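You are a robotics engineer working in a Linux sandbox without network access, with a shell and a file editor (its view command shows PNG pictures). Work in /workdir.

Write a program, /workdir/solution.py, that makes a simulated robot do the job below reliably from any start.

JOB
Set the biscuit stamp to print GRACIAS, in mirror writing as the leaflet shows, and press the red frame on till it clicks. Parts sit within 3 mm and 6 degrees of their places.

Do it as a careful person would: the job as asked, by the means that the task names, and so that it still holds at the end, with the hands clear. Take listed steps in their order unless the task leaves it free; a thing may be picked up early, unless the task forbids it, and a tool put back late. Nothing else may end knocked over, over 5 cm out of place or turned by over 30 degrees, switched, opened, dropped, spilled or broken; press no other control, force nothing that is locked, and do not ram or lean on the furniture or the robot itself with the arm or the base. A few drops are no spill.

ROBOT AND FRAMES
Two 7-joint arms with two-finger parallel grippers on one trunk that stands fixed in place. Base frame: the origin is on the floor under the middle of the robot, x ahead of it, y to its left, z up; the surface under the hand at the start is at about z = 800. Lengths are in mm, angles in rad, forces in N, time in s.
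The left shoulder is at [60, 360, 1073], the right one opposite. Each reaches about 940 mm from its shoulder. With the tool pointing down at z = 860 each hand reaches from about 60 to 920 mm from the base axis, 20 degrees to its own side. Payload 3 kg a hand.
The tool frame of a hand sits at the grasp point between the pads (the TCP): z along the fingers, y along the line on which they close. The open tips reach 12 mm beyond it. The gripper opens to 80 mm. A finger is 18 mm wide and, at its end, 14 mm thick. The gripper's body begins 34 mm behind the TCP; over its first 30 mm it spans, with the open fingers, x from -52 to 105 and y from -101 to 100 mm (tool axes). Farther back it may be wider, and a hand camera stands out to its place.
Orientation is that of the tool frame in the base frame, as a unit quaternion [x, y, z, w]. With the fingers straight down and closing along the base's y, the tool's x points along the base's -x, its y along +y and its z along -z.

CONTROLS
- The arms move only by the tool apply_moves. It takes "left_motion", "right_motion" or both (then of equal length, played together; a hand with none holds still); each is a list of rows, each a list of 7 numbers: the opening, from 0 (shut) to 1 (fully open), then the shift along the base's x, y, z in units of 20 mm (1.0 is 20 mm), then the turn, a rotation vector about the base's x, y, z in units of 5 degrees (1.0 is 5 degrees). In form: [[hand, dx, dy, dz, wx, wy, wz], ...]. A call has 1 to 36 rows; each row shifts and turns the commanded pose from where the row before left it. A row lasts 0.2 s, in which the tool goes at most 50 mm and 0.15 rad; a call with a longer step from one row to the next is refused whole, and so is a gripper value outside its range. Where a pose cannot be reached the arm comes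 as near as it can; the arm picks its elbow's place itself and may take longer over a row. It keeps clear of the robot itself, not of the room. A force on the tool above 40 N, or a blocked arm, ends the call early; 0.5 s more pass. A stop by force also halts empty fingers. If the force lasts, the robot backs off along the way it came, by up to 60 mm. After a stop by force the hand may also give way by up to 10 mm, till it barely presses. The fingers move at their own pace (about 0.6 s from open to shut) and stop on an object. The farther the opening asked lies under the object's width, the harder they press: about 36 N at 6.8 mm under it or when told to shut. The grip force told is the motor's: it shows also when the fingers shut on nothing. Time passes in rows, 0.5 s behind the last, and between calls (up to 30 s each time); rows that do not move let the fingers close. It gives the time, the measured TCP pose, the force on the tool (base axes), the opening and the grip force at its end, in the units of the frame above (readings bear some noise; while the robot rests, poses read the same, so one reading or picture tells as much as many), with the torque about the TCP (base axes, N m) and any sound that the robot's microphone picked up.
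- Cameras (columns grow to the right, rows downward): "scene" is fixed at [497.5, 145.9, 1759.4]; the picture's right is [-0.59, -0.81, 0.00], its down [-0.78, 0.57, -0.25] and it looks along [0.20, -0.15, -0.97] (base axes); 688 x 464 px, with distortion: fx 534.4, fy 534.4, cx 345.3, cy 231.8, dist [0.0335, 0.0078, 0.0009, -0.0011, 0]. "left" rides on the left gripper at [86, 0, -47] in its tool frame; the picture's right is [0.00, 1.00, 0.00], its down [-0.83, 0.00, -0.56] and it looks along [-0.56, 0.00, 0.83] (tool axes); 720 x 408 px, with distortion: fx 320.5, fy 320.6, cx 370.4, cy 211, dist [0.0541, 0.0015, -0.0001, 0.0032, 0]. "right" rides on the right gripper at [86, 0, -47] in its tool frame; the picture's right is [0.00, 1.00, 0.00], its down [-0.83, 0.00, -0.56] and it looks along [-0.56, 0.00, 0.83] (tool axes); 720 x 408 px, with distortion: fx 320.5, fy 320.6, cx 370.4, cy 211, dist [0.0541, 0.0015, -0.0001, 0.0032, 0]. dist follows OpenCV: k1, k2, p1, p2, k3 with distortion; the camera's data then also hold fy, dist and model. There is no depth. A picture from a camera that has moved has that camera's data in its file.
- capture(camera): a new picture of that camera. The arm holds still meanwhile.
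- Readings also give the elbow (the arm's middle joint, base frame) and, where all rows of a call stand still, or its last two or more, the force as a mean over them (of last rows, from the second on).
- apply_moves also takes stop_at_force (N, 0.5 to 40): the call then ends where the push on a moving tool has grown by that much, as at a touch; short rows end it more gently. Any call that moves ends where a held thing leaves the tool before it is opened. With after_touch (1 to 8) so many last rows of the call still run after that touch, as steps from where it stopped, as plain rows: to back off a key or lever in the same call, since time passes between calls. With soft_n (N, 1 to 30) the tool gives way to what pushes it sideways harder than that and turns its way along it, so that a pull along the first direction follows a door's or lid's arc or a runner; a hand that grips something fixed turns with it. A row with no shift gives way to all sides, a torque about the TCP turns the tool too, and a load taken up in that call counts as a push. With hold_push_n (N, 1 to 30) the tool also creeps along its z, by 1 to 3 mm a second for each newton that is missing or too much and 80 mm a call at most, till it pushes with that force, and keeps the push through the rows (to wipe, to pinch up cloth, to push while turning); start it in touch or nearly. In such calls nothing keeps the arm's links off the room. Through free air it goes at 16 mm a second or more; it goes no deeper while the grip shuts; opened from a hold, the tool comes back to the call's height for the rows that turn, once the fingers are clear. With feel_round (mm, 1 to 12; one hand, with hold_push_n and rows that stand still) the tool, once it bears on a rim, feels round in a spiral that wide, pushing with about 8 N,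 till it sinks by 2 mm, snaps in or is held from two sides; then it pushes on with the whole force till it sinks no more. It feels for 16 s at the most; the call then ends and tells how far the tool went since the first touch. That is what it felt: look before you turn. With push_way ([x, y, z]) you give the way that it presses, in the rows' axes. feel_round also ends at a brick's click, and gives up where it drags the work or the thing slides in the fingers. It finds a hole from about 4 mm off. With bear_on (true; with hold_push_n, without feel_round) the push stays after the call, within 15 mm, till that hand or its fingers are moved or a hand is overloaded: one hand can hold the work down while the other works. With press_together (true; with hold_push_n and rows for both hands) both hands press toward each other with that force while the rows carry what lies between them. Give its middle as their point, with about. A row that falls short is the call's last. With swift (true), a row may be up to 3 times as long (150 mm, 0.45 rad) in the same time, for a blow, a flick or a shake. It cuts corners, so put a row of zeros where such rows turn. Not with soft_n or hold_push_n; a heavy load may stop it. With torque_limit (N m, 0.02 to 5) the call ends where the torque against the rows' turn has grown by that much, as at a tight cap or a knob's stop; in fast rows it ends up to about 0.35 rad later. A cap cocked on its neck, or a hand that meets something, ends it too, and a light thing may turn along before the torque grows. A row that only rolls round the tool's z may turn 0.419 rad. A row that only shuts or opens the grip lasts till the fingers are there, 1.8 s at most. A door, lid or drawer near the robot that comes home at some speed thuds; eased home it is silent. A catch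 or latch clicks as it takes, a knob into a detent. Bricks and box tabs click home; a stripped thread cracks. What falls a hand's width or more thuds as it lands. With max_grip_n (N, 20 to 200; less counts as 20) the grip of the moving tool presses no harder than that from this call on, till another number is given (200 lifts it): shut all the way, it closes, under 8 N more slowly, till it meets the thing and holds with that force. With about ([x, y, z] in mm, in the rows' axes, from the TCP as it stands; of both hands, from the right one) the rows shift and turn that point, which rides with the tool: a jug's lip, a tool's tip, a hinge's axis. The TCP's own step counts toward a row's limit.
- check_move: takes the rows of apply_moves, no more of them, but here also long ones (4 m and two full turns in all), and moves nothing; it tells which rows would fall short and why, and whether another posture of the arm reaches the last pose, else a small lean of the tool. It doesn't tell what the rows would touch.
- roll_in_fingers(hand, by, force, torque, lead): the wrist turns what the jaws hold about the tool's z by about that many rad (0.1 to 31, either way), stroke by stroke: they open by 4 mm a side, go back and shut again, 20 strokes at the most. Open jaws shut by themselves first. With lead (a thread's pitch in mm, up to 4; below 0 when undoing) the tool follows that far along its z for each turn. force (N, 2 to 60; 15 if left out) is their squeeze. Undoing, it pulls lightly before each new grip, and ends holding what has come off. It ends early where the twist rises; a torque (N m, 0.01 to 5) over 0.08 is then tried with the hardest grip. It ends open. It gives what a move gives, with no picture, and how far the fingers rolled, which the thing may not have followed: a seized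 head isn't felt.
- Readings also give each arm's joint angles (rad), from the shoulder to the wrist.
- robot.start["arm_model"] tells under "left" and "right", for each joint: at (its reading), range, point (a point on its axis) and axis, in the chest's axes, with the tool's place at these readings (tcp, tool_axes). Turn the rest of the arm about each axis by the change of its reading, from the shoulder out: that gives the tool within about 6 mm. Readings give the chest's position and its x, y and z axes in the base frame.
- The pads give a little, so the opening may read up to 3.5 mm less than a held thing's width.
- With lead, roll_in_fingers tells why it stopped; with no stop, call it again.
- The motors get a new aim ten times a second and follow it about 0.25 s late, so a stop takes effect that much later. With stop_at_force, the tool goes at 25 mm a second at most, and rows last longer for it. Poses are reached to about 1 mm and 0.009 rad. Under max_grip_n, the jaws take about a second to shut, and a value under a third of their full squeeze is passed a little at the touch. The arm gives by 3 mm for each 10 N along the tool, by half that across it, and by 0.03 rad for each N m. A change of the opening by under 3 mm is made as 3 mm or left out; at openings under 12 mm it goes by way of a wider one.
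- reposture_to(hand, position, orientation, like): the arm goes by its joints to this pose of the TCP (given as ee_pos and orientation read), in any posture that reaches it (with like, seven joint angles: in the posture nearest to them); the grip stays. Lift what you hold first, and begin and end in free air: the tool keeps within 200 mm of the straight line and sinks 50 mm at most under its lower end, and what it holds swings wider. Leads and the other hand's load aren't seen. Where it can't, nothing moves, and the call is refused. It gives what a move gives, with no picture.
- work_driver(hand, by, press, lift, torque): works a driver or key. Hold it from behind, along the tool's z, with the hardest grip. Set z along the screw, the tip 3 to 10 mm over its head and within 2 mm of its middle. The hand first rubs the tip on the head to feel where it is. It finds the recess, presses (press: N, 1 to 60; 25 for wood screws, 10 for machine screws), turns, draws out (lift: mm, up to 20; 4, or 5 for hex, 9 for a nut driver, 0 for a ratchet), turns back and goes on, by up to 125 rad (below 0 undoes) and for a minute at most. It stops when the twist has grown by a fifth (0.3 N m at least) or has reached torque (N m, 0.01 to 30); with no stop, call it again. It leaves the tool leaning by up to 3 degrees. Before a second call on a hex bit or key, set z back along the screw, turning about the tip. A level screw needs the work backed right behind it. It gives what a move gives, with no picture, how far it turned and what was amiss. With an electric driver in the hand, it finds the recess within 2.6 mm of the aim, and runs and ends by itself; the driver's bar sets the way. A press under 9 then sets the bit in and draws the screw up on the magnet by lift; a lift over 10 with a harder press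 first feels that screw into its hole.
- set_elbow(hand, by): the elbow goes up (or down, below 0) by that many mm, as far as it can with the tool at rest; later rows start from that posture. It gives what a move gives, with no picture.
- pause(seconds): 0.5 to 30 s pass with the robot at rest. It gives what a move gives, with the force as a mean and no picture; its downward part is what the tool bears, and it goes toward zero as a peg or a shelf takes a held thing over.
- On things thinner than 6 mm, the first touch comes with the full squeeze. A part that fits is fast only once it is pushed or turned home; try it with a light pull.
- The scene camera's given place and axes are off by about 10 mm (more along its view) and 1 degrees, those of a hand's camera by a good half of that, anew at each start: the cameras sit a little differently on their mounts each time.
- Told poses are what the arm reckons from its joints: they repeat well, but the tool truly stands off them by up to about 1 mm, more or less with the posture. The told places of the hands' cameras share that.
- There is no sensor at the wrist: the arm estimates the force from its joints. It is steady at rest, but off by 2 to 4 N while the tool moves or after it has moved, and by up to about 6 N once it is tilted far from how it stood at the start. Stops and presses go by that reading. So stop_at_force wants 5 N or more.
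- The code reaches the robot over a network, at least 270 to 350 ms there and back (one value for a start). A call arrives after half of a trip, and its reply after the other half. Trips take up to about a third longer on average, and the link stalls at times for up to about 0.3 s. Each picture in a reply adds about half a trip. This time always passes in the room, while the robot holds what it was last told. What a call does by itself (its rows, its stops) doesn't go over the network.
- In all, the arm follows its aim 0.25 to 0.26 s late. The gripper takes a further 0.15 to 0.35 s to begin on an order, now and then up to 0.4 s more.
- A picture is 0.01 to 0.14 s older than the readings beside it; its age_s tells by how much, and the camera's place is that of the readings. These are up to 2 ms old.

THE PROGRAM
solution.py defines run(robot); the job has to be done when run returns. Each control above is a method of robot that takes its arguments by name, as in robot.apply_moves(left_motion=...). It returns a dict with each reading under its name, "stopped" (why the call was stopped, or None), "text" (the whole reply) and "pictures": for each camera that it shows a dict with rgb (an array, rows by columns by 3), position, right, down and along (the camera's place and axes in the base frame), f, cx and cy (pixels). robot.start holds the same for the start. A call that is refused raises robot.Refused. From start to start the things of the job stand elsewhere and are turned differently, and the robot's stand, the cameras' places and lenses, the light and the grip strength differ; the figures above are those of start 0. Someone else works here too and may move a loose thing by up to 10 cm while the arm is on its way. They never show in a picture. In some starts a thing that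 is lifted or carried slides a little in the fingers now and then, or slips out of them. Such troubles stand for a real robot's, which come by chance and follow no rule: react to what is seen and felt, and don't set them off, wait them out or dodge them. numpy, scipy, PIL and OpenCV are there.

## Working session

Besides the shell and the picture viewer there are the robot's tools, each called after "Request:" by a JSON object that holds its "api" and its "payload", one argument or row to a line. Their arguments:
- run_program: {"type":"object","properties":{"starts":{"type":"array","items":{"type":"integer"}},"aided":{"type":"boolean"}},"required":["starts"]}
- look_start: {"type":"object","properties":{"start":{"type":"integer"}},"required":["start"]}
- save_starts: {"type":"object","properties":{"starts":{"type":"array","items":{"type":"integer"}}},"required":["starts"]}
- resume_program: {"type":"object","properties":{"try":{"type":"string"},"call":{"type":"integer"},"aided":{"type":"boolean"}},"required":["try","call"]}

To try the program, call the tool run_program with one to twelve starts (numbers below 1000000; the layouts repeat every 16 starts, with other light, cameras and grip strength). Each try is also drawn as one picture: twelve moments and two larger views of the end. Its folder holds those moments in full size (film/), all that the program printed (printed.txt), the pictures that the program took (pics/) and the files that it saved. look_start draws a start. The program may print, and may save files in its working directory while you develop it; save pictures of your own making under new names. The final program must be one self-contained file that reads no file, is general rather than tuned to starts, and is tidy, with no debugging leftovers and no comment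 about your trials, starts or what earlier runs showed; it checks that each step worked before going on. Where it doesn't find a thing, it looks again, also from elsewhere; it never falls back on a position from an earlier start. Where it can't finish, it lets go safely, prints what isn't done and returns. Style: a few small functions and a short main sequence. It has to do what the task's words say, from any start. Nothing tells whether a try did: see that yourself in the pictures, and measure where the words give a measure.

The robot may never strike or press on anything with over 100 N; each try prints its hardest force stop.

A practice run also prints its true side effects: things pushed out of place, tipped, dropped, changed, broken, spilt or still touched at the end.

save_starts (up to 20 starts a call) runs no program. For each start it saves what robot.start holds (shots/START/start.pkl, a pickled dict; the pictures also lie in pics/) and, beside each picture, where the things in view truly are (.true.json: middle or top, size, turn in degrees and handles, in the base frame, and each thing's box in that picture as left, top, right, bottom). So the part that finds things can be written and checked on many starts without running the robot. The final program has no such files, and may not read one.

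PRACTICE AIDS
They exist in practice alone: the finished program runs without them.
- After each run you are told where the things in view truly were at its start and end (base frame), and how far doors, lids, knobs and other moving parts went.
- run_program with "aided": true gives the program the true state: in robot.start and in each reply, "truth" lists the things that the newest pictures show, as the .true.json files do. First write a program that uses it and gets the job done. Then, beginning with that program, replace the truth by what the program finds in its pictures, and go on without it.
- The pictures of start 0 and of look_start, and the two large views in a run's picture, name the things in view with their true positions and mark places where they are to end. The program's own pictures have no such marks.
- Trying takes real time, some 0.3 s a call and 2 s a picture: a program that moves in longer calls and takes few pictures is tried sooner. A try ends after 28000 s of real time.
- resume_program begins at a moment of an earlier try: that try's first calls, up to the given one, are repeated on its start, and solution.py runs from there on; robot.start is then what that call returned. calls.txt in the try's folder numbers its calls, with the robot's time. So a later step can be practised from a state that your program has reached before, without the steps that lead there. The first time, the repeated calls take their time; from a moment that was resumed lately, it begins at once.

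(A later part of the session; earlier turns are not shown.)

```bash
cd /workdir && cat src/f_job.py
```

```text
# ---------------------------------------------------------------- keeping track of things

def varied(poses, count):
    """A few of the poses whose orientations differ most, with the camera's steepest among them."""
    flat = poses[:, :3, :3].reshape(-1, 9)
    chosen = [poses[:, 2, 0].argmax()]
    while len(chosen) < count:
        chosen.append(norm(flat[:, None] - flat[chosen], axis=2).min(1).argmax())
    return poses[chosen]


class Bench:
    """The arms, and what is known about the things in front of them."""

    def __init__(self, robot):
        self.arms, self.scene = [Arm(robot, name) for name in ("left", "right")], Camera(robot, "scene")
        self.ground, self.random = Relief(np.full(Relief.SIZE, TABLE + 240, np.float32)), np.random.default_rng(0)
        self.board = self.leaflet = self.block = self.frame = None
        self.loose, self.letters, self.clicked = [], set(), False

    def tiles(self):
        return [t for t in self.loose if t.shape is TILE]

    def scenery(self, without=None):
        return [t for t in self.loose + [self.board, self.leaflet] if t is not without]

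    def relief(self, *without):
        return self.ground.among([t for t in self.loose if t not in without])

    def seat(self, letters):
        """Count the tiles in these pockets as a part of the block."""
        self.letters, self.block.shape = letters, stamp(letters)

    def send(self, arm, goal):
        """Move one arm, with the other out of its way."""
        relief = self.relief()
        for other in self.arms:
            if other is not arm:
                other.park(relief)
        arm.go(goal, relief)

    def look_round(self, arm, point, distances, count, relief):
        """Pictures of a point from several sides, as far as the arm gets there."""
        poses, views = arm.lookouts(point, distances, relief), []
        poses = varied(poses, count) if len(poses) else [arm.pose]
        for T in sorted(poses, key=lambda T: arm.side * arm.coordinates(T[None])[0, 5]):
            with suppress(Trouble):
                arm.go(T, relief)
            views.append(arm.look_past_load())
        arm.park(relief)
        return views

    def tour(self):
        """Pictures from above with the arms out of the way, and from both hands from several sides."""
        for arm in self.arms:
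            arm.rise()
            arm.opening = 0 if arm.load else 80
            arm.park(self.relief())
        views = [self.scene.look()]
        for arm in self.arms:
            arm.mask(views[0])
            views.append(arm.look_past_load())
        board, relief = find_board(views), Relief()
        relief.add(apply(board.pose, corners([box(700, 400, 0, 110)])))
        for y in range(0, 200, 10):
            relief.add(apply(board.pose, corners([((-255, 140 + y, 0), (255, 400, min(1.38 * y + 10, 260)))])))
        for arm in self.arms:
            target = board.place + (0, 90 * arm.side, 0) + self.random.uniform(-20, 20, 3)
            views += self.look_round(arm, target, (270, 330), 5, relief.among([]))
        return views

    def survey(self):
        """Find everything anew."""
        views, cameras = self.tour(), [self.scene] + [arm.camera for arm in self.arms]
        held = [arm.load for arm in self.arms if arm.load]
        self.board = calibrate(views, cameras)
        self.leaflet, self.loose = find_leaflet(views, self.board), []
        for name, find in (("block", find_block), ("frame", find_frame)):
            if getattr(self, name) not in held:
                part, agreement = find(views, self.board, self.leaflet, self.scenery())
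                note('survey', name, agreement, step_between(np.eye(4), inv(self.board.pose) @ part.pose))
                if agreement < 0.42:
                    raise Trouble("the %s is not to be seen" % name)
                setattr(self, name, part)
                self.loose.append(part)
        self.ground = find_relief(views, self.board, self.leaflet, self.loose)
        found = [self.tile_among([spot], views) for spot in self.spots(views, 0.45)]
        self.loose += [tile for tile in found if tile and tile.letter]
        fit(self.loose + [self.board], views, (5, 4, 3, 3, 2, 2, 1.5), self.scenery(), cameras + views)
        if not held:
            self.read_word(views)
            self.ground = find_relief(views, self.board, self.leaflet, self.loose)
            self.search(views)
        for tile in self.tiles():
            tile.pose = levelled(tile.pose)
        self.ground = find_relief(views, self.board, self.leaflet, self.loose)
        note('SURVEY', ''.join(t.letter or '?' for t in self.tiles()), sorted(self.letters))

    def spots(self, views, least):
        """Where tiles may lie that are not known yet."""
        known = Relief(np.where(self.ground.heights > TABLE + 100, self.ground.heights, np.float32(TABLE))).among(self.loose)
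        return tile_spots(views, self.board, self.leaflet, self.block, known, least)

    def tile_among(self, spots, views):
        """The likeliest tile at one of these spots, or None."""
        relief = Relief().among([self.board, self.block, self.frame])
        found = [find_tile(spot, views, relief, self.scenery()) for spot in spots]
        for (m, t), spot in zip(found, spots):
            if not t or m < 0.85 or not t.letter or lean_of(t.pose) > 5:
                note('  spot', apply(inv(self.board.pose), spot[:3, 3]), m, *([t.letter, apply(inv(self.board.pose) @ t.pose, MIDDLE), lean_of(t.pose)] if t else []))
        return max(found, key=lambda pair: pair[0], default=(0, None))[1]

    def lacking(self):
        """Whether there are too few tiles for the rest of the word."""
        found = Counter(tile.letter for tile in self.tiles())
        wanted = Counter(letter for index, letter in enumerate(WORD) if index not in self.letters)
        return sum((wanted - found).values()) > found[None]

    def search(self, views):
        """As long as tiles are lacking, look closely at the spots where one may lie."""
        tried = []
        while self.lacking() and len(tried) < 6:
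            points = [s[:3, 3] for s in self.spots(views, 0) if all(norm(s[:3, 3] - point) > 15 for point in tried)]
            if not points:
                return
            tried.append(points[0])
            note('CLOSER', apply(inv(self.board.pose), points[0]))
            relief = self.relief()
            arm = max(self.arms, key=lambda arm: len(arm.lookouts(points[0], (180, 230), relief)))
            close = self.look_round(arm, points[0], (180, 230), 4, relief)
            fit(self.loose + [self.board], close, (4, 3, 2, 2), self.scenery(), close, firmness=(30,) * 6)
            views += close
            self.read_word(views)
            tile = self.tile_among([s for s in self.spots(views, 0) if norm(s[:3, 3] - points[0]) < 30][:2], views)
            self.loose += [tile] if tile else []

    def read_word(self, views):
        """See which letters sit in their pockets. A new word is set so that it stands upright below the leaflet."""
        readings = []
        for block in (Thing(BLOCK, self.block.pose @ turn(z=yaw)) for yaw in (0, 180)):
            letters = {i for i in range(len(WORD)) if holds(block, i, views, self.scenery(self.block))}
            readings.append((len(letters) + block.pose[:3, 1] @ self.board.pose[:3, 1] / 3, block.pose, letters))
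        _, self.block.pose, letters = max(readings, key=lambda reading: reading[0])
        self.seat(letters)

    def track(self, arm, thing):
        """Take a close picture, and bring the poses of a resting thing and of the arm's load up to date."""
        view, others = arm.look(), self.scenery(thing)
        if arm.load:
            arm.measure_load(view)
            others.append(arm.load)

        def support(guess):
            tiles = [guess] if thing.shape is TILE else [Thing(TILE, pockets(guess, i)[0]) for i in self.letters]
            return redness(guess, [view]) if thing is self.frame else sum(read_letter(t, [view], others) for t in tiles)

        if thing.shape is TILE:
            guesses = [nudged(thing.pose, np.array([x, y, 0, 0, 0, yaw]))
                       for (x, y), yaw in product([(0, 0), *product((-2, 2), repeat=2)], (0, -12, 12))]
        else:
            guesses = [thing.pose @ shift(x, y) for x, y in [(0, 0), *product(range(-6, 7, 2), (-1.5, 1.5))]]
        found, agreement = best_fit(thing.shape, guesses, [view], CLOSE, others, support, firmness=(0.1, 0.1, 30, 10, 10, 0.05))
        note('track', kind(thing), agreement, step_between(thing.pose, found.pose), lean_of(found.pose))
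        if agreement < 0.42:
            raise Trouble("the %s is not where it was" % thing.shape.name)
        thing.pose, thing.letter = found.pose, found.letter or thing.letter
        return view

    def inspect(self):
        """Read the word from above, and make sure that it is whole."""
        choices, relief = [], self.relief()
        for arm in self.arms:
            for T in arm.lookouts(self.block.place + self.random.uniform(-15, 15, 3), (170, 220), relief):
                eye = inv(self.block.pose) @ T @ arm.eye
                choices.append((abs(eye[0, 0]) - eye[2, 2] - norm(step_between(arm.pose, T)) / 2000, arm, T))
        _, arm, T = max(choices, key=lambda choice: choice[0])
        with suppress(Trouble):
            self.send(arm, T)
        view = self.track(arm, self.frame if self.clicked else self.block)
        if self.clicked:
            self.block.pose = self.frame.pose @ shift(z=12)
        self.read_word([view])
        if len(self.letters) < len(WORD):
            raise Trouble("the word is not whole")
        return True


# ---------------------------------------------------------------- handling

def approach(bench, arm, thing, pose):
    """Look at a thing from this pose, and tell whether it is what and where it was taken to be."""
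    known = copy(thing)
    bench.send(arm, pose)
    bench.track(arm, thing)
    return thing.letter == known.letter and sits_at(thing, [known.pose], 8, 15)


def take(bench, arm, thing, grasp):
    """Grip a thing and lift it, unless a close look calls for a new plan."""
    arm.opening = grasp.opening
    if not approach(bench, arm, thing, shift(z=45) @ thing.pose @ grasp.pose):
        return
    goal = thing.pose @ grasp.pose
    up = unit((0, 0, 1) - goal[:3, 1] * goal[2, 1])
    arm.slide(shift(*32 * up) @ goal)
    free = arm.lower(goal, 4, 8)
    note('at', free, step_between(goal, arm.pose))
    if not free and norm(step_between(goal, arm.pose)[:3]) > 3:
        raise Trouble("something is in the way of the fingers")
    arm.seize(thing, grasp)
    bench.loose.remove(thing)
    arm.slide(shift(z=45) @ arm.pose)


def release(bench, arm):
    thing, arm.load = arm.load, None
    arm.grip(arm.grasp.opening)
    thing.pose = arm.pose @ arm.hold
    bench.loose.append(thing)
    arm.slide(shift(z=45) @ arm.pose)
    return thing


def set_down(bench, arm, place):
    """Put the load down, and see how it has come to rest."""
    goal = place @ inv(arm.hold)
    bench.send(arm, shift(z=30) @ goal)
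    free = arm.lower(shift(z=0.5) @ goal, 3, 6)
    note('down', free, step_between(goal, arm.pose))
    if arm.pose[2, 3] - goal[2, 3] > 10:
        raise Trouble("something is in the way of the " + arm.load.shape.name)
    thing = release(bench, arm)
    if thing.shape is TILE:
        thing.pose = settled(thing.pose)
    thing.pose = shift(z=surface(bench.board, thing.place) - apply(thing.pose, thing.shape.corners)[:, 2].min()) @ thing.pose
    bench.track(arm, thing)


def drag(bench, thing):
    """Press a finger tip on a part and draw it into the open."""
    arm, finger, way = plan_drag(thing, bench.arms, bench.board, bench.relief(thing))
    note('DRAG', kind(thing), arm.name, finger.opening, arm.coordinates(finger.pose[None])[0], way)
    arm.opening = finger.opening
    if not approach(bench, arm, thing, shift(z=28) @ top_of(thing, way) @ finger.pose @ shift(z=-20)):
        return
    goal = top_of(thing, way) @ finger.pose
    arm.slide(shift(z=16) @ goal)
    free = arm.lower(shift(z=-5) @ goal, 1.5, 6)
    note('touch', free, step_between(goal, arm.pose))
    if free or arm.pose[2, 3] > goal[2, 3] + 6:
        raise Trouble("the finger did not come down on the " + thing.shape.name)
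    arm.follow([shift(*share * way - (0, 0, 2)) @ arm.pose for share in np.linspace(0, 1, 21)])
    note('dragged', step_between(goal, arm.pose), [l for l in arm.text.split('\n') if l.startswith(arm.name + '_force')])
    thing.pose = shift(*way) @ thing.pose
    arm.slide(shift(z=28) @ arm.pose @ shift(z=-20))
    bench.track(arm, thing)


def hand_over(bench, frame):
    """Pass a frame that is held by its underside or side to the other hand, which takes it by its top."""
    giver, taker = sorted(bench.arms, key=lambda arm: arm.load is not frame)
    giver.measure_load(giver.look())
    pose, grasp = plan_handover(giver, taker, bench.relief())
    note('HANDOVER', giver.name, pose[:3, 3], giver.coordinates((pose @ inv(giver.hold))[None])[0], taker.coordinates((pose @ grasp.pose)[None])[0])
    bench.send(giver, pose @ inv(giver.hold))
    frame.pose, taker.opening = giver.pose @ giver.hold, 80
    taker.go(frame.pose @ grasp.pose @ shift(z=-60), bench.relief())
    free = taker.lower(frame.pose @ grasp.pose, 5, 10)
    note('at', free, step_between(frame.pose @ grasp.pose, taker.pose))
    taker.seize(frame, grasp)
    giver.load = None
    giver.grip(giver.grasp.opening)
    giver.slide(giver.pose @ shift(z=-60))


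def turn_over(bench, frame, least):
    """Bring a frame that lies on its back or side to lie with its top up."""
    if frame in bench.loose:
        choices, merit = offers(bench.arms, frame, bench.relief(frame), least)
        arm, choice = np.unravel_index(merit.argmax(), merit.shape)
        take(bench, bench.arms[arm], frame, choices[choice])
    if frame not in bench.loose:
        hand_over(bench, frame)
        carry(bench, frame, None, set_down)


def carry(bench, thing, goals, finish, least=-np.inf):
    """Take a thing, at a grasp of at least this merit, to a goal or to a place on the way there."""
    relief, holders = bench.relief(thing), [arm for arm in bench.arms if arm.load is thing]
    if thing is bench.frame and (DOWN @ holders[0].hold if holders else thing.pose)[2, 2] < 0.6:
        return turn_over(bench, thing, least)
    goals = goals or spare_places(thing.shape, bench.board, relief)
    if holders:
        choices = holders, [holders[0].grasp._replace(squared=inv(holders[0].hold), neat=True)], np.zeros((1, 1))
    else:
        choices = bench.arms, *offers(bench.arms, thing, relief, least)
    arm, grasp, place, last = plan(thing, *choices, goals, bench.board, relief)
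    note('PLAN', kind(thing), arm.name, grasp[2:], 180 - lean_of(thing.pose @ grasp.pose), 180 - lean_of(place @ grasp.squared), last)
    if not holders:
        take(bench, arm, thing, grasp)
    if arm.load:
        (finish if last else set_down)(bench, arm, place)


def make_room(bench, thing):
    """Move a part of the stamp away that keeps the hands from a thing."""
    now, zone = ease(bench.arms, thing, bench.relief(thing)), Thing(Shape("zone", [box(100, 100, 0, 40)]), shift(*thing.place))
    parts = [t for t in bench.loose if t is not thing and t.letter in (None, *WORD)]
    for part in sorted(parts, key=lambda t: t is bench.block):
        with suppress(NoWay):
            if ease(bench.arms, thing, bench.relief(thing, part)) > now + 1:
                note('ROOM', kind(part), 'for', kind(thing))
                return carry(bench, part, spare_places(part.shape, bench.board, bench.relief(part).among([zone])), set_down)
    raise NoWay("nothing can be moved out of the way")


def advance(bench, things, goals=None, finish=set_down):
    """Make one move that brings one of the things nearer to a goal, or without goals, out of the way.

    A secure grasp is best. Where there is none, the thing is drawn into the open or room is made, if that can be done.
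    """
    helps = (drag, make_room) if things and things[0].shape is TILE else (make_room, drag)
    moves = [(carry, t, goals, finish, -4) for t in things]
    moves += [(move, t) for move, t in product(helps, things) if t in bench.loose and t is not bench.block]
    moves += [(carry, t, goals, finish) for t in things]
    for move, *arguments in moves:
        with suppress(NoWay):
            return move(bench, *arguments)
    raise NoWay("no hand can get at a part")


def mate(bench, arm, place, entry, spread):
    """Lower the load to its place in the block, whose rim it passes `entry` above that.

    Where the load lands on the rim it is tried again a little aside; the height at which it landed
    tells how far the camera misjudged it along the line of sight.
    """
    seat, misses = inv(bench.block.pose) @ place, []

    def tool(height, aside=(0, 0)):
        return bench.block.pose @ shift(*aside, height) @ seat @ inv(arm.hold)

    def height():
        return arm.pose[2, 3] - tool(0)[2, 3]

    bench.send(arm, tool(entry + 34))
    for attempt in range(12):
        view = bench.track(arm, bench.block)
        ray = unit(arm.load.place - view.pose[:3, 3]) @ bench.block.pose[:3, :3]
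        aside = np.mean(misses[-3:] or [0]) * ray[:2] * ray[2] / (ray[2] ** 2 + 0.05)
        aside += spread * np.sqrt(attempt) * np.array([1.5 * np.cos(2.4 * attempt), np.sin(2.4 * attempt)])
        arm.slide(tool(entry + 20, aside))
        for level, step in ((entry + 6, 5), (entry + 2.5, 3), (-2, 1.5)):
            if not arm.lower(tool(level, aside), step, 6):
                break
        if 1.5 < height() < entry - 3:
            arm.lower(shift(z=-height() - 2) @ arm.pose, 1, 10)
        note('MATE', attempt, aside, step_between(tool(0), arm.pose) @ np.kron(np.eye(2), bench.block.pose[:3, :3]))
        if height() < 2.5:
            return
        misses += [height() - entry + 0.5] * int(abs(height() - entry) < 3)
        arm.slide(tool(entry + 34))
    raise Trouble("the %s does not go into its place" % arm.load.shape.name)


def insert(bench, arm, place):
    """Set the tile in the hand into its pocket, and see that it sits there."""
    index = min(range(len(WORD)), key=lambda i: norm(step_between(pockets(bench.block, i)[0], place)[:3]))
    mate(bench, arm, place, 9, 0.35)
    bench.loose.remove(release(bench, arm))
    bench.seat(bench.letters | {index})
    if not holds(bench.block, index, [bench.track(arm, bench.block)], bench.scenery(bench.block)):
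        raise Trouble("the letter %s does not sit in its pocket" % WORD[index])


def press(bench, arm, place):
    """Set the frame in the hand over the letters and press it till it clicks."""
    mate(bench, arm, place, 12, 0.7)
    for force in (30, 34, 37):
        arm.lower(shift(z=-14) @ arm.pose, 1, force)
        bench.clicked = "snap" in arm.text or "click" in arm.text
        note('PRESS', force, bench.clicked, step_between(place @ inv(arm.hold), arm.pose))
        if bench.clicked:
            release(bench, arm).pose = seats(bench.block)[0]
            return
    raise Trouble("the frame does not click")


# ---------------------------------------------------------------- the job

def strays(bench):
    """What is left in a hand, or has come to lie on the block."""
    def on_block(thing):
        return (abs(apply(inv(bench.block.pose) @ thing.pose, thing.shape.points))[:, :2] < (93, 26)).all(1).any()

    return [arm.load for arm in bench.arms if arm.load] or [t for t in bench.loose if t is not bench.block and on_block(t)]


def place_block(bench):
    """Move a block that is tilted, overhangs or is hard to reach to a better place."""
    block, bare = bench.block, bench.ground.among([])
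    for _ in range(4):
        level = lean_of(block.pose) < 2.5 and np.ptp(surface(bench.board, apply(block.pose, 0.95 * BLOCK.corners))) == 0
        if level and handy(bench.arms, block.pose, bare):
            return
        places = [T for T in level_places(BLOCK, bench.board, bench.relief(block))[:40] if handy(bench.arms, T, bare)]
        if level and not places:
            return
        advance(bench, [block], places[:16])


def set_letter(bench, index):
    """Bring a tile with this letter of the word into its pocket. Tiles that can't be read are stood up first."""
    for _ in range(10):
        if index in bench.letters:
            return
        right, unread = ([t for t in bench.tiles() if t.letter == letter] for letter in (WORD[index], None))
        if not right + unread:
            raise Trouble("no tile with the letter %s is to be seen" % WORD[index])
        try:
            advance(bench, sorted(right, key=lambda t: -t.pose[2, 2]), pockets(bench.block, index), insert)
        except NoWay:
            advance(bench, unread)
    raise Trouble("the letter %s is not set" % WORD[index])


def press_frame(bench):
    for _ in range(5):
        advance(bench, [bench.frame], seats(bench.block), press)
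        if bench.clicked:
            return
    raise Trouble("the frame is not on")


def assemble(bench):
    """Look at everything, and go on with the job from where it stands."""
    if bench.clicked:
        return True
    bench.survey()
    if strays(bench):
        advance(bench, strays(bench))
        return False
    with suppress(NoWay):
        place_block(bench)
    for index in range(len(WORD)):
        set_letter(bench, index)
    bench.inspect()
    press_frame(bench)
    return True


def let_go(bench, arm):
    """Lower what the hand holds, however it sits there, onto a free spot."""
    if arm.load:
        goal = shift(*free_spots(bench.board, bench.relief(), 1)[0]) @ DOWN
        bench.send(arm, shift(z=120) @ goal)
        arm.lower(shift(z=14) @ goal, 4, 6)
        release(bench, arm)


def withdraw(bench):
    for arm in bench.arms:
        arm.rise()
        let_go(bench, arm)
        arm.park(bench.relief())
    return True


def persist(step, bench, rounds):
    """Repeat a step till it tells that it is done; whatever goes wrong only ends a round."""
    for _ in range(rounds):
        try:
            if step(bench):
                return True
        except Exception as trouble:
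            print("Trouble:", trouble)
            trouble_note(trouble)
    return False


def run(robot):
    bench = Bench(robot)
    persist(assemble, bench, ROUNDS)
    if bench.clicked:
        persist(Bench.inspect, bench, 3)
    persist(withdraw, bench, 3)
    missing = [letter for index, letter in enumerate(WORD) if index not in bench.letters]
    if missing:
        print("Not seen in their pockets:", " ".join(missing))
    print("The frame has clicked on." if bench.clicked else "Not done: the frame is not pressed on.")
```

```bash
cd /workdir && cat src/a_geom.py src/b_view.py
```

```text
"""Set the biscuit stamp to GRACIAS and press its frame on.

Lengths are in mm, angles in degrees, and poses are 4 x 4 matrices in the base frame.
"""
from collections import Counter, namedtuple
from contextlib import suppress
from copy import copy
from itertools import product

import cv2
import numpy as np
from numpy.linalg import inv, norm
from scipy.ndimage import map_coordinates
from scipy.spatial.transform import Rotation

WORD = "GRACIAS"
TABLE = 800.0
ROUNDS = 14


class Trouble(Exception):
    """A step did not go as planned."""


class NoWay(Trouble):
    """A step can't be planned as things stand."""


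# ---------------------------------------------------------------- geometry

def shift(x=0.0, y=0.0, z=0.0):
    T = np.eye(4)
    T[:3, 3] = x, y, z
    return T


def turn(x=0.0, y=0.0, z=0.0):
    T = np.eye(4)
    T[:3, :3] = cv2.Rodrigues(np.radians([x, y, z]))[0]
    return T


def placed(T, point):
    """The orientation of T at another point."""
    return shift(*(point - T[:3, 3])) @ T


def nudged(T, step):
    """T shifted by step[:3] and turned about its origin by step[3:], in base axes."""
    return placed(turn(*step[3:]) @ T, T[:3, 3] + step[:3])


def step_between(A, B):
    spin = Rotation.from_matrix(B[:3, :3] @ A[:3, :3].T).as_rotvec()
    return np.r_[B[:3, 3] - A[:3, 3], np.degrees(spin)]


def apply(T, points):
    return np.asarray(points) @ T[:3, :3].T + T[:3, 3]


def dot(a, b):
    return (a * b).sum(-1, keepdims=True)


def unit(a):
    return a / norm(a, axis=-1, keepdims=True)


def lean_of(T):
    """The angle between the z axis of T and straight up."""
    return np.degrees(np.arccos(np.clip(T[2, 2], -1, 1)))


def box(x, y, z0, z1):
    return (-x, -y, z0), (x, y, z1)


def walls(x, y, inner_x, inner_y, z0, z1):
    """The four boxes round an opening."""
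    return [((-x, -y, z0), (x, -inner_y, z1)), ((-x, inner_y, z0), (x, y, z1)),
            ((-x, -y, z0), (-inner_x, y, z1)), ((inner_x, -y, z0), (x, y, z1))]


def corners(boxes):
    return np.array([c for low, high in boxes for c in product(*zip(low, high))], float)


def lattice(low, high, gap):
    """Points on the faces of a box."""
    axes = [np.linspace(a, b, int(np.ceil((b - a) / gap)) + 1) for a, b in zip(low, high)]
    points = np.array(list(product(*axes)))
    return points[((points == low) | (points == high)).any(1)]


DOWN = turn(y=180)


# ---------------------------------------------------------------- pictures

def sample(image, uv):
    maps = uv.reshape(-1, uv.shape[-2], 2).astype(np.float32)
    values = cv2.remap(image, maps, None, cv2.INTER_LINEAR, borderMode=cv2.BORDER_REPLICATE)
    return values.reshape(uv.shape[:-1] + image.shape[2:])


def told_pose(picture):
    u, _, vt = np.linalg.svd(np.array([picture[k] for k in ("right", "down", "along")]).T)
    T = shift(*picture["position"])
    T[:3, :3] = u @ vt
    return T


Cast = namedtuple("Cast", "board table blue")  # the warmth of board and table, and how blue the board is
USUAL = Cast(-0.53, 0.22, -0.25)


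class Camera:
    """A camera, with the corrections for its place and its colour cast."""

    FIRMNESS = (0.3, 0.3, 0.3, 2, 2, 2)

    def __init__(self, robot, name):
        self.robot, self.name, self.mount, self.cast = robot, name, np.eye(4), USUAL

    def look(self):
        return View(self, self.robot.capture(camera=self.name)["pictures"][self.name])


class View:
    """One picture with its geometry."""

    FIRMNESS = (2, 2, 2, 12, 12, 12)

    def __init__(self, camera, picture):
        self.camera, self.told, self.mount = camera, told_pose(picture), np.eye(4)
        self.focal = np.array([picture["f"], picture["fy"]])
        self.centre = np.array([picture["cx"], picture["cy"]])
        self.dist = picture["dist"]
        self.image = cv2.GaussianBlur(picture["rgb"].astype(np.float32), (0, 0), 0.6)
        log = np.log(self.image + 8)
        self.blue = log[..., 2] - log[..., 1]
        self.warmth = log[..., 0] - log[..., 1] + 0.6 * self.blue
        self.maps = {}
        self.uncover()

    def map(self, colour):
        if (colour, self.camera.cast) not in self.maps:
            self.maps[colour, self.camera.cast] = colour(self).astype(np.float32)
        return self.maps[colour, self.camera.cast]

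    @property
    def pose(self):
        return self.told @ self.camera.mount @ self.mount

    def project(self, points):
        local = apply(inv(self.pose), points)
        x, y = (local[..., i] / np.maximum(local[..., 2], 1) for i in (0, 1))
        k1, k2, p1, p2, k3 = self.dist
        r2 = np.minimum(x * x + y * y, 4)
        gain = 1 + r2 * (k1 + r2 * (k2 + r2 * k3))
        return self.centre + self.focal * np.stack([x * gain + 2 * p1 * x * y + p2 * (r2 + 2 * x * x),
                                                    y * gain + 2 * p2 * x * y + p1 * (r2 + 2 * y * y)], -1)

    def uncover(self):
        self.open = np.pad(np.ones(np.subtract(self.blue.shape, 8), np.float32), 4)

    def outline(self, points):
        return cv2.convexHull(self.project(points).clip(-3000, 3000).round().astype(np.int32))

    def cover(self, points):
        """Mark the outline of these points as not to be looked at."""
        cv2.fillConvexPoly(self.open, self.outline(points), 0)

    def without(self, thing):
        view = copy(self)
        view.open = self.open.copy()
        view.cover(apply(thing.pose, thing.shape.corners))
        return view

    def shows(self, uv):
        return sample(self.open, uv) > 0.99


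def ramp(values, low, high):
    return np.clip((values - low) / (high - low), 0, 1)


def warmth(view):
    cast = view.camera.cast
    return USUAL.board + (view.warmth - cast.board) * (USUAL.table - USUAL.board) / (cast.table - cast.board)


def blue(view):
    return view.blue - view.camera.cast.blue + USUAL.blue


def green(view):
    return ramp(warmth(view), -0.2, -0.4)


def scarlet(view):
    return ramp(warmth(view), 0.4, 0.7)


def foreign(view):
    """Neither board nor table; nan where the frame is in the way."""
    return np.where(scarlet(view) > 0.3, np.nan, (1 - green(view)) * ramp(warmth(view), 0.2, 0.1))


def pale(view):
    """Paler than wood and dough."""
    return foreign(view) * ramp(blue(view), -0.42, -0.28)


def paper(view):
    return np.nan_to_num(pale(view))


def cream(view):
    """Pale like a tile, not bluish like the tray; or too bright to tell."""
    return np.maximum(pale(view) * ramp(blue(view), -0.02, -0.08), ramp(view.image[..., 1], 235, 250))


def dark(view):
    return -view.image.mean(2)


def grid(xs, ys, z):
    return np.stack(np.broadcast_arrays(xs[:, None], ys[None], z), -1).astype(float)


# ---------------------------------------------------------------- fitting shapes to edges

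def ring(x, y, z, middle=0.0):
    points = [(middle + i * x, j * y, z) for i, j in ((-1, -1), (1, -1), (1, 1), (-1, 1))]
    return [(points[i - 1], points[i]) for i in range(4)]


def posts(x, y, z0, z1):
    return [((i, j, z0), (i, j, z1)) for i in (-x, x) for j in (-y, y)]


class Shape:
    """The boxes that make up a part, and points along the edges that show in the given tone."""

    def __init__(self, name, boxes, edges=(), gap=10, tone=lambda view: view.image):
        self.name, self.boxes, self.corners, self.tone = name, np.array(boxes, float), corners(boxes), tone
        self.hull = lattice(self.corners.min(0), self.corners.max(0), 9)
        points, ways = [], []
        for a, b in np.array(edges, float):
            count = max(2, round(norm(b - a) / gap))
            points += list(np.linspace(a, b, count + 2)[1:-1])
            ways += [(b - a) / norm(b - a)] * count
        self.points, self.ways = np.array(points), np.array(ways)


class Thing:
    def __init__(self, shape, pose, letter=None):
        self.shape, self.pose, self.letter = shape, pose, letter

    @property
    def place(self):
        return self.pose[:3, 3]

    def hides(self, points, eye):
        T = inv(self.pose)
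        points = apply(T, points)[:, None]
        ray = apply(T, eye) - points + 1e-9
        a, b = (self.shape.boxes[:, 0] + 0.15 - points) / ray, (self.shape.boxes[:, 1] - 0.15 - points) / ray
        enter, leave = np.minimum(a, b).max(2), np.maximum(a, b).min(2)
        return ((leave > np.maximum(enter, 0)) & (enter < 1)).any(1)


def stamp(filled):
    """The wooden block with its tray, and with tiles in these pockets."""
    boxes = [box(95, 28, -39, -12), box(81, 17, -13, -9.1)] + walls(81, 17.5, 75.5, 13.5, -13, 0)
    boxes += [((x + 9.5, -17, -13), (x + 12.5, 17, 0)) for x in POCKETS[1:]]
    edges = ring(81, 17.5, 0) + ring(81, 17.5, -12) + posts(81, 17.5, -12, 0)
    for index, x in enumerate(POCKETS):
        if index in filled:
            boxes += list(TILE.boxes + (x, 0, -9))
        edges += ring(8.9, 10.95, 12, x) if index in filled else ring(9.5, 13.5, 0, x) + ring(9.5, 13.5, -9, x)
    return Shape("block", boxes, edges, 2)


POCKETS = range(66, -67, -22)  # the first letter is on the right, as a stamp prints mirrored
BOARD = Shape("board", [box(220, 140, -11.5, -0.5)], ring(220, 140, -0.5) + ring(220, 140, -11), 10, lambda v: 150 * v.warmth)
LEAFLET = Shape("leaflet", [box(210, 163, -1, 0)], ring(210, 163, 0), 10, lambda v: 150 * v.warmth)
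TILE = Shape("tile", [box(8.9, 12.9, 0.1, 11), box(8.9, 10.9, 10, 21)],
             ring(8.9, 12.9, 0.1) + ring(8.9, 12.95, 11)[1::2] + ring(8.9, 10.95, 21)
             + posts(8.95, 12.95, 0, 11) + posts(8.95, 10.95, 11, 21), 1.5)
BLOCK = stamp([])
TRAY = Shape("tray", [box(95, 28, -39, -12), box(81, 17.5, -13, -0.1)], ring(81, 17.5, 0), 3, lambda v: 150 * v.blue)
FRAME = Shape("frame", walls(85.5, 22, 77, 12.05, 17.3, 19.3) + walls(85.5, 22, 81.7, 18.2, 0, 18),
              ring(85.5, 22, 0) + ring(85.5, 22, 19.3) + posts(85.5, 22, 0, 19.3)
              + ring(77, 12.05, 19.3) + ring(77, 12.05, 17.3) + ring(81.7, 18.2, 0), 3)


def edge_offsets(image, uv, normal, reach):
    """How far along each normal the nearest clear edge lies, and whether there is one."""
    steps = np.arange(-reach - 1, reach + 1.01, 0.5)
    line, side = uv[:, None] + normal[:, None] * steps[:, None], normal[:, None, ::-1] * (-1.2, 1.2)
    profile = sum(sample(image, line + k * side) for k in (-1, 0, 1)).reshape(len(uv), len(steps), -1) / 3
    slope, steps = norm(profile[:, 2:] - profile[:, :-2], axis=2), steps[2:-2]
    a, b, c = slope[:, :-2], slope[:, 1:-1], slope[:, 2:]
    merit = np.where((b >= a) & (b >= c) & (b > 4), np.minimum(b, 25) * np.exp(-(steps / reach) ** 2), 0)
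    best = np.arange(len(uv)), merit.argmax(1)
    a, b, c = a[best], b[best], c[best]
    return steps[best[1]] + 0.25 * (a - c) / np.minimum(a - 2 * b + c, -1e-6), merit[best] > 0


def edge_terms(thing, view, reach, others):
    """Offsets of a thing's edges in a picture, and how they change as the thing moves."""
    points = apply(thing.pose, thing.shape.points)
    uv = view.project(points)
    seen = view.shows(uv)
    for other in [thing] + [o for o in others if o is not thing]:
        seen[seen] = ~other.hides(points[seen], view.pose[:3, 3])
    if not seen.any():
        return np.zeros((0, 3)), np.zeros((0, 3)), np.zeros(0), 0
    points, uv = points[seen], uv[seen]
    slopes = (view.project(points[:, None] + 0.1 * np.eye(3)) - uv[:, None]) / 0.1
    along = np.einsum("ni,nij->nj", thing.shape.ways[seen] @ thing.pose[:3, :3].T, slopes)
    normal = along[:, ::-1] * (1, -1) / norm(along, axis=1)[:, None]
    offset, found = edge_offsets(thing.shape.tone(view), uv, normal, reach)
    return points[found], np.einsum("nij,nj->ni", slopes, normal)[found], offset[found], len(points)


def fit(things, views, reaches, others=(), cameras=(), firmness=(0.1, 0.1, 0.1, 0.05, 0.05, 0.05)):
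    """Move things, and the mounts of these cameras or views, till the edges lie on those in the pictures.

    Returns the share of the edge points that then agree.
    """
    first = [t.pose for t in things]
    prior = np.r_[np.tile(firmness, len(things)), np.ravel([c.FIRMNESS for c in cameras])] ** 2
    for reach in reaches:
        rows, offsets, total = [], [], 0
        for (i, thing), view in product(enumerate(things), views):
            points, slope, offset, count = edge_terms(thing, view, reach, others)
            row = np.zeros((len(points), len(things) + len(cameras), 6))
            row[:, i] = np.c_[slope, np.radians(np.cross(points - thing.place, slope))]
            for j, camera in enumerate(cameras, len(things)):
                if camera in (view, view.camera):
                    axes, eye = view.pose[:3, :3], view.pose[:3, 3]
                    row[:, j] = -np.c_[slope @ axes, np.radians(np.cross(points - eye, slope)) @ axes]
            rows.append(row.reshape(len(points), len(prior)))
            offsets.append(offset)
            total += count
        J, offset = np.concatenate(rows), np.concatenate(offsets)
        gone = np.concatenate([step_between(T, t.pose) for T, t in zip(first, things)]
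                              + [step_between(np.eye(4), c.mount) for c in cameras])
        step = np.zeros(len(prior))
        for _ in range(6):
            weight = 1 / (1 + ((offset - J @ step) / max(0.4, reach / 3)) ** 2)
            step = np.linalg.solve(J.T @ (J * weight[:, None]) + np.diag(prior), J.T @ (weight * offset) - prior * gone)
        for thing, part in zip(things, step.reshape(-1, 6)):
            thing.pose = nudged(thing.pose, part)
        for camera, part in zip(cameras, step.reshape(-1, 6)[len(things):]):
            camera.mount = camera.mount @ nudged(np.eye(4), part)
    return (abs(offset - J @ step) < 0.8).sum() / (total + 20)
```

```bash
cd /workdir && cat src/c_find.py
```

```text
# ---------------------------------------------------------------- finding things

CLOSE = (8, 6, 4, 3, 2, 2)  # how many pixels edges are sought, step by step, in a close picture


def gather(views, colour, points):
    """How much each point has a colour in each view; nan where it does not show."""
    uvs = (view.project(points) for view in views)
    return np.array([np.where(v.shows(uv), sample(v.map(colour), uv), np.nan) for v, uv in zip(views, uvs)])


def mean_of(values, weights=np.float32(1)):
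    weights = np.isfinite(values) * weights
    return (np.nan_to_num(values) * weights).sum(0) / np.maximum(weights.sum(0), 1e-6)


def mostly(values):
    """A mean over views in which the few that say no count for more."""
    return mean_of(values, 1 / (np.nan_to_num(values) + 0.25))


def find_board(views):
    """The green board, with its y axis toward the leaflet."""
    points = grid(np.arange(200, 1200, 2), np.arange(-700, 700, 2), TABLE + 12)
    mask = cv2.morphologyEx(np.uint8(mean_of(gather(views, green, points)) > 0.3), cv2.MORPH_OPEN, disc(2))
    outlines = cv2.findContours(mask, cv2.RETR_EXTERNAL, cv2.CHAIN_APPROX_SIMPLE)[0]
    (j, i), size, angle = cv2.minAreaRect(max(outlines, key=cv2.contourArea))
    yaw = 90 - angle if size[0] > size[1] else -angle
    poses = [shift(*points[round(i), round(j)]) @ turn(z=yaw + half) for half in (0, 180)]
    beyond = grid(np.arange(-150, 150, 10), np.arange(200, 280, 10), 30)
    return Thing(BOARD, max(poses, key=lambda T: mean_of(gather(views, pale, apply(T, beyond))).mean()))


def calibrate(views, cameras):
    """Find the board, and correct the cameras till all views agree on it."""
    board = find_board([view for view in views if view.camera.name != "scene"])
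    fit([board], views, (30, 20, 12, 6, 3, 2, 2), cameras=cameras, firmness=(0.01, 0.01, 3, 10, 10, 0.01))
    fit([board], views, (3, 2, 2), cameras=views, firmness=(10, 10, 10, 30, 30, 30))
    top = apply(board.pose, grid(np.arange(-200, 200, 10), np.arange(-120, 120, 10), 0))
    table = apply(board.pose, grid(np.arange(-300, 300, 10), np.arange(-280, -160, 10), -12))
    for camera in cameras:
        own = [view for view in views if view.camera is camera]
        shown = gather(own, lambda v: v.warmth, top), gather(own, lambda v: v.warmth, table), gather(own, lambda v: v.blue, top)
        camera.cast = Cast(*(np.nanmedian(np.r_[values.ravel(), [usual] * 100]) for values, usual in zip(shown, USUAL)))
    return board


def redness(frame, views):
    """How well the outline of the frame agrees with what is red in the pictures."""
    both, either = 0, 1e-6
    for view in views:
        mask, red = np.zeros_like(view.open), view.map(scarlet) * view.open
        for part in frame.shape.boxes:
            cv2.fillConvexPoly(mask, view.outline(apply(frame.pose, corners([part]))), 1)
        near = cv2.dilate(mask, np.ones((41, 41)))
        both, either = both + (mask * red).sum(), either + np.maximum(mask * view.open, red * near).sum()
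    return both / either


def best_fit(shape, guesses, views, reaches, others=(), support=lambda thing: 0, **options):
    """The fit, from several first guesses, that edges and other support speak for most; and the share of its edges that agree."""
    things = [Thing(shape, T) for T in guesses]
    fits = [(thing, fit([thing], views, reaches, others, **options)) for thing in things]
    return max(fits, key=lambda pair: pair[1] + support(pair[0]))


def find_leaflet(views, board):
    """The leaflet, which leans back from a foot behind the board."""
    def standing(x, y):
        return board.pose @ shift(x, y, -9) @ turn(52.4) @ shift(0, 163)

    def contrast(T, inside, outside):
        return np.subtract(*(mean_of(gather(views, paper, apply(T, points))).mean() for points in (inside, outside)))

    foot, sides = grid(np.arange(-200, 200, 8), np.arange(2, 8, 2), 0), grid(np.array([-1, 1]), np.arange(-160, -60, 4), 0)
    y = max(range(140, 260, 3), key=lambda y: contrast(standing(0, y), foot - (0, 163, 0), -foot - (0, 163, 0)))
    x = max(range(-90, 90, 3), key=lambda x: contrast(standing(x, y), sides * (206, 1, 1), sides * (214, 1, 1)))
    leaflet = Thing(LEAFLET, standing(x, y))
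    fit([leaflet], views, (5, 3, 2, 2), [board], firmness=(0.3, 0.3, 10, 10, 10, 0.3))
    return leaflet


def surface(board, points):
    """The height of the board or the table under each point."""
    return board.place[2] - 12 * (abs(apply(inv(board.pose), points)[..., :2]) > (220, 140)).any(-1)


def colour_map(views, colour, points, blank=0):
    """How much each point has a colour from all sides, or blank; and where too few views show it to tell."""
    shown = gather(views, colour, points)
    unknown = np.isfinite(shown).sum(0) < 2
    return np.where(unknown, blank, mostly(shown)).astype(np.float32), unknown


def narrow(colours, cells):
    """The map without what is wider than so many cells."""
    return cv2.morphologyEx(colours, cv2.MORPH_TOPHAT, np.ones((cells + 1, cells + 1)))


def table_map(views, colour, board, leaflet, height, gap, width):
    """A map, in the board's axes, of the things of a colour that reach this height and are under this width."""
    points = apply(board.pose, grid(np.arange(-420, 420, gap), np.arange(-350, 220, gap), 0))
    points[..., 2] = surface(board, points) + height
    colours, unknown = colour_map([view.without(leaflet) for view in views], colour, points, 1)
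    return narrow(colours, width // gap) * ~unknown, points


def find_bar(colours, points, length, width):
    """The pose, on the table, of the rectangle that stands out best on a map with 2 mm cells."""
    best = -1, None
    for yaw in range(0, 180, 3):
        along, across, _ = np.moveaxis(abs(apply(turn(z=-yaw), grid(*[np.arange(-110, 111, 2)] * 2, 0))), -1, 0)
        inner = (along < length / 2) & (across < width / 2)
        outer = (along < length / 2 + 10) & (across < width / 2 + 10) & ~inner
        scores = cv2.filter2D(colours, -1, inner / inner.sum() - 0.7 * outer / outer.sum())
        if scores.max() > best[0]:
            best = scores.max(), shift(*points[np.unravel_index(scores.argmax(), scores.shape)][:2], TABLE) @ turn(z=yaw)
    way = points[1, 0] - points[0, 0]
    return best[1] @ turn(z=np.degrees(np.arctan2(way[1], way[0])))


def find_block(views, board, leaflet, others):
    """The block, with tiles in those pockets that have their colour; and the share of its edges that agree."""
    T = find_bar(*table_map(views, foreign, board, leaflet, 18, 2, 90), 190, 56)
    guesses = [T @ shift(z=z) @ turn(y=tilt) for z, tilt in ((39, 0), (51, 0), (48, 5), (48, -5))]
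    T = best_fit(TRAY, guesses, views, (10, 6, 4, 3, 2), others)[0].pose
    tops = [apply(T, grid(np.arange(x - 6, x + 7), np.arange(-8, 9), 8)) for x in POCKETS]
    shape = stamp([i for i, top in enumerate(tops) if mostly(gather(views, cream, top)).mean() > 0.6])
    roll = np.degrees(np.arcsin(T[2, 1]))
    return best_fit(shape, [T @ turn(a) @ shift(x) for a in (0, -roll) for x in (-1.5, 0, 1.5)], views, (3, 2, 1.5, 1.5), others)


def find_frame(views, board, leaflet, others):
    """The frame, whichever way up, from the cloud of points that look red from all sides."""
    floor, levels = apply(board.pose, grid(np.arange(-420, 420, 2), np.arange(-350, 220, 2), 0)), np.arange(-12, 92, 4)
    red = np.array([colour_map(views, scarlet, floor + (0, 0, z))[0] for z in levels])
    off_leaflet = apply(inv(leaflet.pose), floor)[..., 2] > 14 - leaflet.pose[2, 2] * levels[:, None, None]
    outline = narrow(ramp((red * off_leaflet)[3:].max(0), 0.4, 0.9), 40)
    T = find_bar(cv2.morphologyEx(outline, cv2.MORPH_CLOSE, disc(9)), floor, 171, 44)
    spots = np.array([inv(board.pose) @ T @ shift(0, y, z) for y, z in product(range(-27, 28, 3), range(9, 85, 3))])
    poses = np.array([spots @ turn(y=pitch) @ turn(roll) for pitch, roll in product(range(-24, 25, 4), range(-90, 90, 10))])

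    def share(poses, points):
        x, y, z = np.moveaxis(points @ poses[:, :3, :3].transpose(0, 2, 1) + poses[:, None, :3, 3], -1, 0)
        return map_coordinates(red, [(z + 12) / 4, (x + 420) / 2, (y + 350) / 2], order=1).mean(1)

    inside, outside = lattice(*box(80, 20, -7, 7), 40), lattice(*box(80, 28, -16, 16), 40)
    scores, poses = np.ravel([share(part, inside) - 0.5 * share(part, outside) for part in poses]), np.concatenate(poses)
    best = {np.where(poses[:, 2, 3] < height, scores, -1).argmax() for height in (5, 14, 26, 90)}
    guesses = [board.pose @ poses[i] @ shift(x, y) @ turn(roll) @ shift(z=-10)
               for i, x, y, roll in product(best, (-4, 4), (-2, 2), (-6, 6, 174, 186))]
    return best_fit(FRAME, guesses, views, (5, 4, 3, 2, 1.5, 1.5), others, lambda frame: redness(frame, views))


# ---------------------------------------------------------------- letter tiles

def arc(x, y, rx, ry, first, last):
    angles = np.radians(np.linspace(first, last, 24))
    return list(np.c_[x + rx * np.cos(angles), y + ry * np.sin(angles)])


BOWL = [(4.6, -8.2), (4.6, 8.1)] + arc(-1, 3.75, 4.2, 4.35, 90, 270) + [(4.6, -0.6)]
HOOK = [(-4.5, 5.3), (-2.5, 7.5), (0, 8), (3, 7.4), (4.8, 4.3), (4, 1.5), (0, 0)]
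STROKES = {  # the middle lines of the mirrored letters, as seen from above
    "G": [arc(0, 0, 6, 8.2, 135, -180) + [(0, -0.5)]],
    "R": [BOWL, [(-0.4, -1), (-5.7, -8.2)]],
    "A": [[(-6.1, -8.2), (0, 8.2), (6.2, -8.2)], [(-4, -2.8), (4, -2.8)]],
    "C": [arc(-0.5, 0, 6, 8.2, 135, -135)],
    "I": [[(0, -8), (0, 8)], [(-3, 8.1), (3, 8.1)], [(-3, -8.1), (3, -8.1)]],
    "S": [HOOK, np.negative(HOOK)],
    "U": [[(5.1, 8.1)] + arc(0, -3, 5.1, 5.4, 0, -180) + [(-5.1, 8.1)]],
    "P": [BOWL],
    "E": [[(-5, 8.1), (4.8, 8.1), (4.8, -8.1), (-5, -8.1)], [(4.8, 0), (-3.3, 0)]],
}
REVERSIBLE = ("I", "S")
FACE = grid(np.arange(-10, 10.1, 0.5), np.arange(-12, 12.1, 0.5), 22.2)
RESTS = [turn(), turn(y=90), turn(y=-90), turn(90), turn(-90), turn(180)]
MIDDLE = np.array([0, 0, 10.5])


def glyph(letter):
    lines = [np.int32(np.array(line)[:, ::-1] * 10 + (100, 80)) for line in STROKES[letter]]
    return cv2.GaussianBlur(cv2.polylines(np.zeros((161, 201), np.float32), lines, False, 1, 26), (0, 0), 8)[::5, ::5].copy()


GLYPHS = {letter: glyph(letter) for letter in STROKES}


def read_letter(tile, views, others):
    """Give a tile the letter on its face, and turn it so that this stands along its y axis.

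    Returns how much the face speaks for the tile's pose: above zero for a clear letter, below for a blank.
    """
    keys = [(letter, way) for letter, way in product(GLYPHS, (1, -1)) if way == 1 or letter not in REVERSIBLE]
    points, scores, weights = apply(tile.pose, FACE), [np.zeros(len(keys))], [1e-6]
    for view, face in zip(views, gather(views, dark, points)):
        ray = view.pose[:3, 3] - tile.place
        facing = unit(ray) @ tile.pose[:3, 2]
        hidden = any(o.hides(points[::20, ::24].reshape(-1, 3), view.pose[:3, 3]).mean() > 0.3 for o in others)
        if facing > 0.3 and np.isfinite(face).all() and not hidden:
            scores.append([cv2.matchTemplate(np.float32(face[::way, ::way]), GLYPHS[letter], cv2.TM_CCOEFF_NORMED).max()
                           for letter, way in keys])
            weights.append((facing * view.focal[0] / norm(ray)) ** 2)
    matches = np.average(scores, 0, weights)
    if matches.max() > 0.65:
        tile.letter, way = keys[matches.argmax()]
        tile.pose = tile.pose @ turn(z=90 - 90 * way)
    return 0.5 * min(sum(weights), 1) * (matches.max() - 0.55)


def patches(colours, points, axes):
    """Strength and pose, with its yaw up to a quarter turn, of each patch of a tile's size on a map in these axes."""
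    strength = cv2.GaussianBlur(cv2.morphologyEx(colours, cv2.MORPH_OPEN, disc(5)), (0, 0), 6)
    found = []
    for i, j in np.argwhere((strength > 0.18) & (strength == cv2.dilate(strength, disc(13)))):
        patch = cv2.GaussianBlur(cv2.getRectSubPix(colours, (41, 41), (float(j), float(i))), (0, 0), 1)
        slope = np.dot((1, 1j), np.reshape(np.gradient(patch), (2, -1)))
        yaw = np.angle((abs(slope) ** 2 * np.exp(4j * np.angle(slope))).sum(), deg=True) / 4
        found.append((strength[i, j], placed(axes, points[i, j]) @ turn(z=yaw)))
    return found


def tile_spots(views, board, leaflet, block, known, least):
    """Where something like a tile lies on board, table or block that is not in the known relief; the clearest first."""
    colours, points = table_map(views, pale, board, leaflet, 15, 1, 44)
    found = patches(colours * (known.under(points, known.narrow) < points[..., 2] - 8), points, board.pose)
    below, views = 1, [view.without(leaflet) for view in views]
    for height in (10, 27):
        points = apply(block.pose, grid(np.arange(-110, 110), np.arange(-45, 45), height))
        colours = below * colour_map(views, cream, points)[0] * (known.under(points, known.narrow) < points[..., 2] - 5)
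        found += patches(colours, points, block.pose)
        below = cv2.dilate(cv2.morphologyEx(colours, cv2.MORPH_OPEN, disc(4)), disc(14))
    return [pose for strength, pose in sorted(found, key=lambda pair: -pair[0]) if strength > least]


def resting(T, point, height):
    """A tile turned like T, with its middle over the point and its lowest corner at this height."""
    middle, lowest = T[:3, :3] @ MIDDLE, (TILE.corners @ T[2, :3]).min()
    return placed(T, np.r_[point[:2] - middle[:2], height - lowest])


def settled(T):
    """How a tile that is let go at this pose comes to rest: tipped onto its nearest face."""
    axis = abs(T[2, :3]).argmax()
    tip = Rotation.align_vectors([(0, 0, 1)], [T[:3, axis] * np.sign(T[2, axis])])[0].as_rotvec()
    lowest = min(apply(T, TILE.corners), key=lambda corner: corner[2])
    return shift(*lowest) @ turn(*np.degrees(tip)) @ shift(*-lowest) @ T


def levelled(T):
    """The pose of a tile that is seen to be nearly level, made exactly so."""
    return settled(T) if abs(T[2, :3]).max() > 0.995 else T


def find_tile(spot, views, relief, others):
    """The tile at a spot, or None: standing if that fits, else lying, else leaning on something. With its merit."""
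    point, around = spot[:3, 3], apply(spot, grid(*[np.arange(-12, 13, 4)] * 2, 0))
    views = [view for view, shown in zip(views, gather(views, pale, around[2:5, 2:5])) if np.nan_to_num(shown).mean() > 0.5]
    heights = {3 * round((height - TABLE) / 3): height for height in relief.under(around, relief.heights).ravel()}.values()
    standing = [turn(z=yaw) @ rest for rest in RESTS[::5] for yaw in range(0, 180, 30)]
    lying = [turn(z=yaw) @ rest for rest in RESTS[1:4:2] for yaw in range(0, 360, 30)]
    leaning = [turn(*lean) @ T for T in standing[:6] + lying[::3] for lean in ((28, 0), (-28, 0), (0, 28), (0, -28))]
    best = 0.62, None
    if len(views) < 2:
        return best
    for turns, firmness in ((standing[:6:3], 1), (standing + lying, 1), (leaning, 0.05)):
        for T, height in product(turns, heights):
            tile = Thing(TILE, resting(spot @ T, point, height))
            agreement = fit([tile], views, (5, 4, 3, 2, 1.5), others, firmness=(0.1, 0.1, firmness, firmness, firmness, 0.05))
            if agreement > best[0] - 0.2 and apply(tile.pose, TILE.corners)[:, 2].min() > min(heights) - 4:
                best = max(best, (agreement + read_letter(tile, views, others), tile), key=lambda pair: pair[0])
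        if best[0] > 0.76:
            break
    return best


def holds(block, index, views, others):
    """Whether this letter of the word sits in its pocket."""
    tile, others = Thing(TILE, pockets(block, index)[0]), [*others, Thing(BLOCK, block.pose)]
    if mean_of(gather(views, cream, apply(tile.pose, FACE))).mean() < 0.4:
        return False
    fit([tile], views, (3, 2), others, firmness=(3,) * 6)
    read_letter(tile, views, others)
    return tile.letter == WORD[index] and sits_at(tile, pockets(block, index))


def bare_relief(board, leaflet):
    """The table with board and leaflet on it."""
    relief = Relief()
    relief.add(apply(board.pose, BOARD.corners))
    for y in range(-163, 163, 4):
        relief.add(apply(leaflet.pose, corners([((-211, y, 0), (211, y + 4, 0))])))
    relief.add(apply(leaflet.pose, corners([((-211, 163, 0), (211, 163, -90))])))
    return relief


def find_relief(views, board, leaflet, things):
    """All that stands about but for these things: what is small counts as low, what is wide or unseen as tall."""
    relief, movable = bare_relief(board, leaflet), Relief().among([*things, leaflet])
    cells = grid(*(low + np.arange(2, size, 4) for low, size in zip(Relief.CORNER, Relief.SIZE)), TABLE)
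    filled = movable.under(cells, movable.wide) == TABLE
    for level, width, overhang, height in ((16, 3, 0, 44), (45, 13, 2, 120)):
        points = cells + (0, 0, level)
        unseen = ~np.any([view.shows(view.project(points)) for view in views], 0)
        filled &= (mostly(gather(views, foreign, points)) > 0.45) | unseen
        filled = cv2.dilate(cv2.erode(np.uint8(filled), np.ones((width, width))), np.ones((width + 2 * overhang,) * 2)) > 0
        relief.heights = np.maximum(relief.heights, np.float32(TABLE + height * np.kron(filled, np.ones((4, 4)))))
    return relief
```

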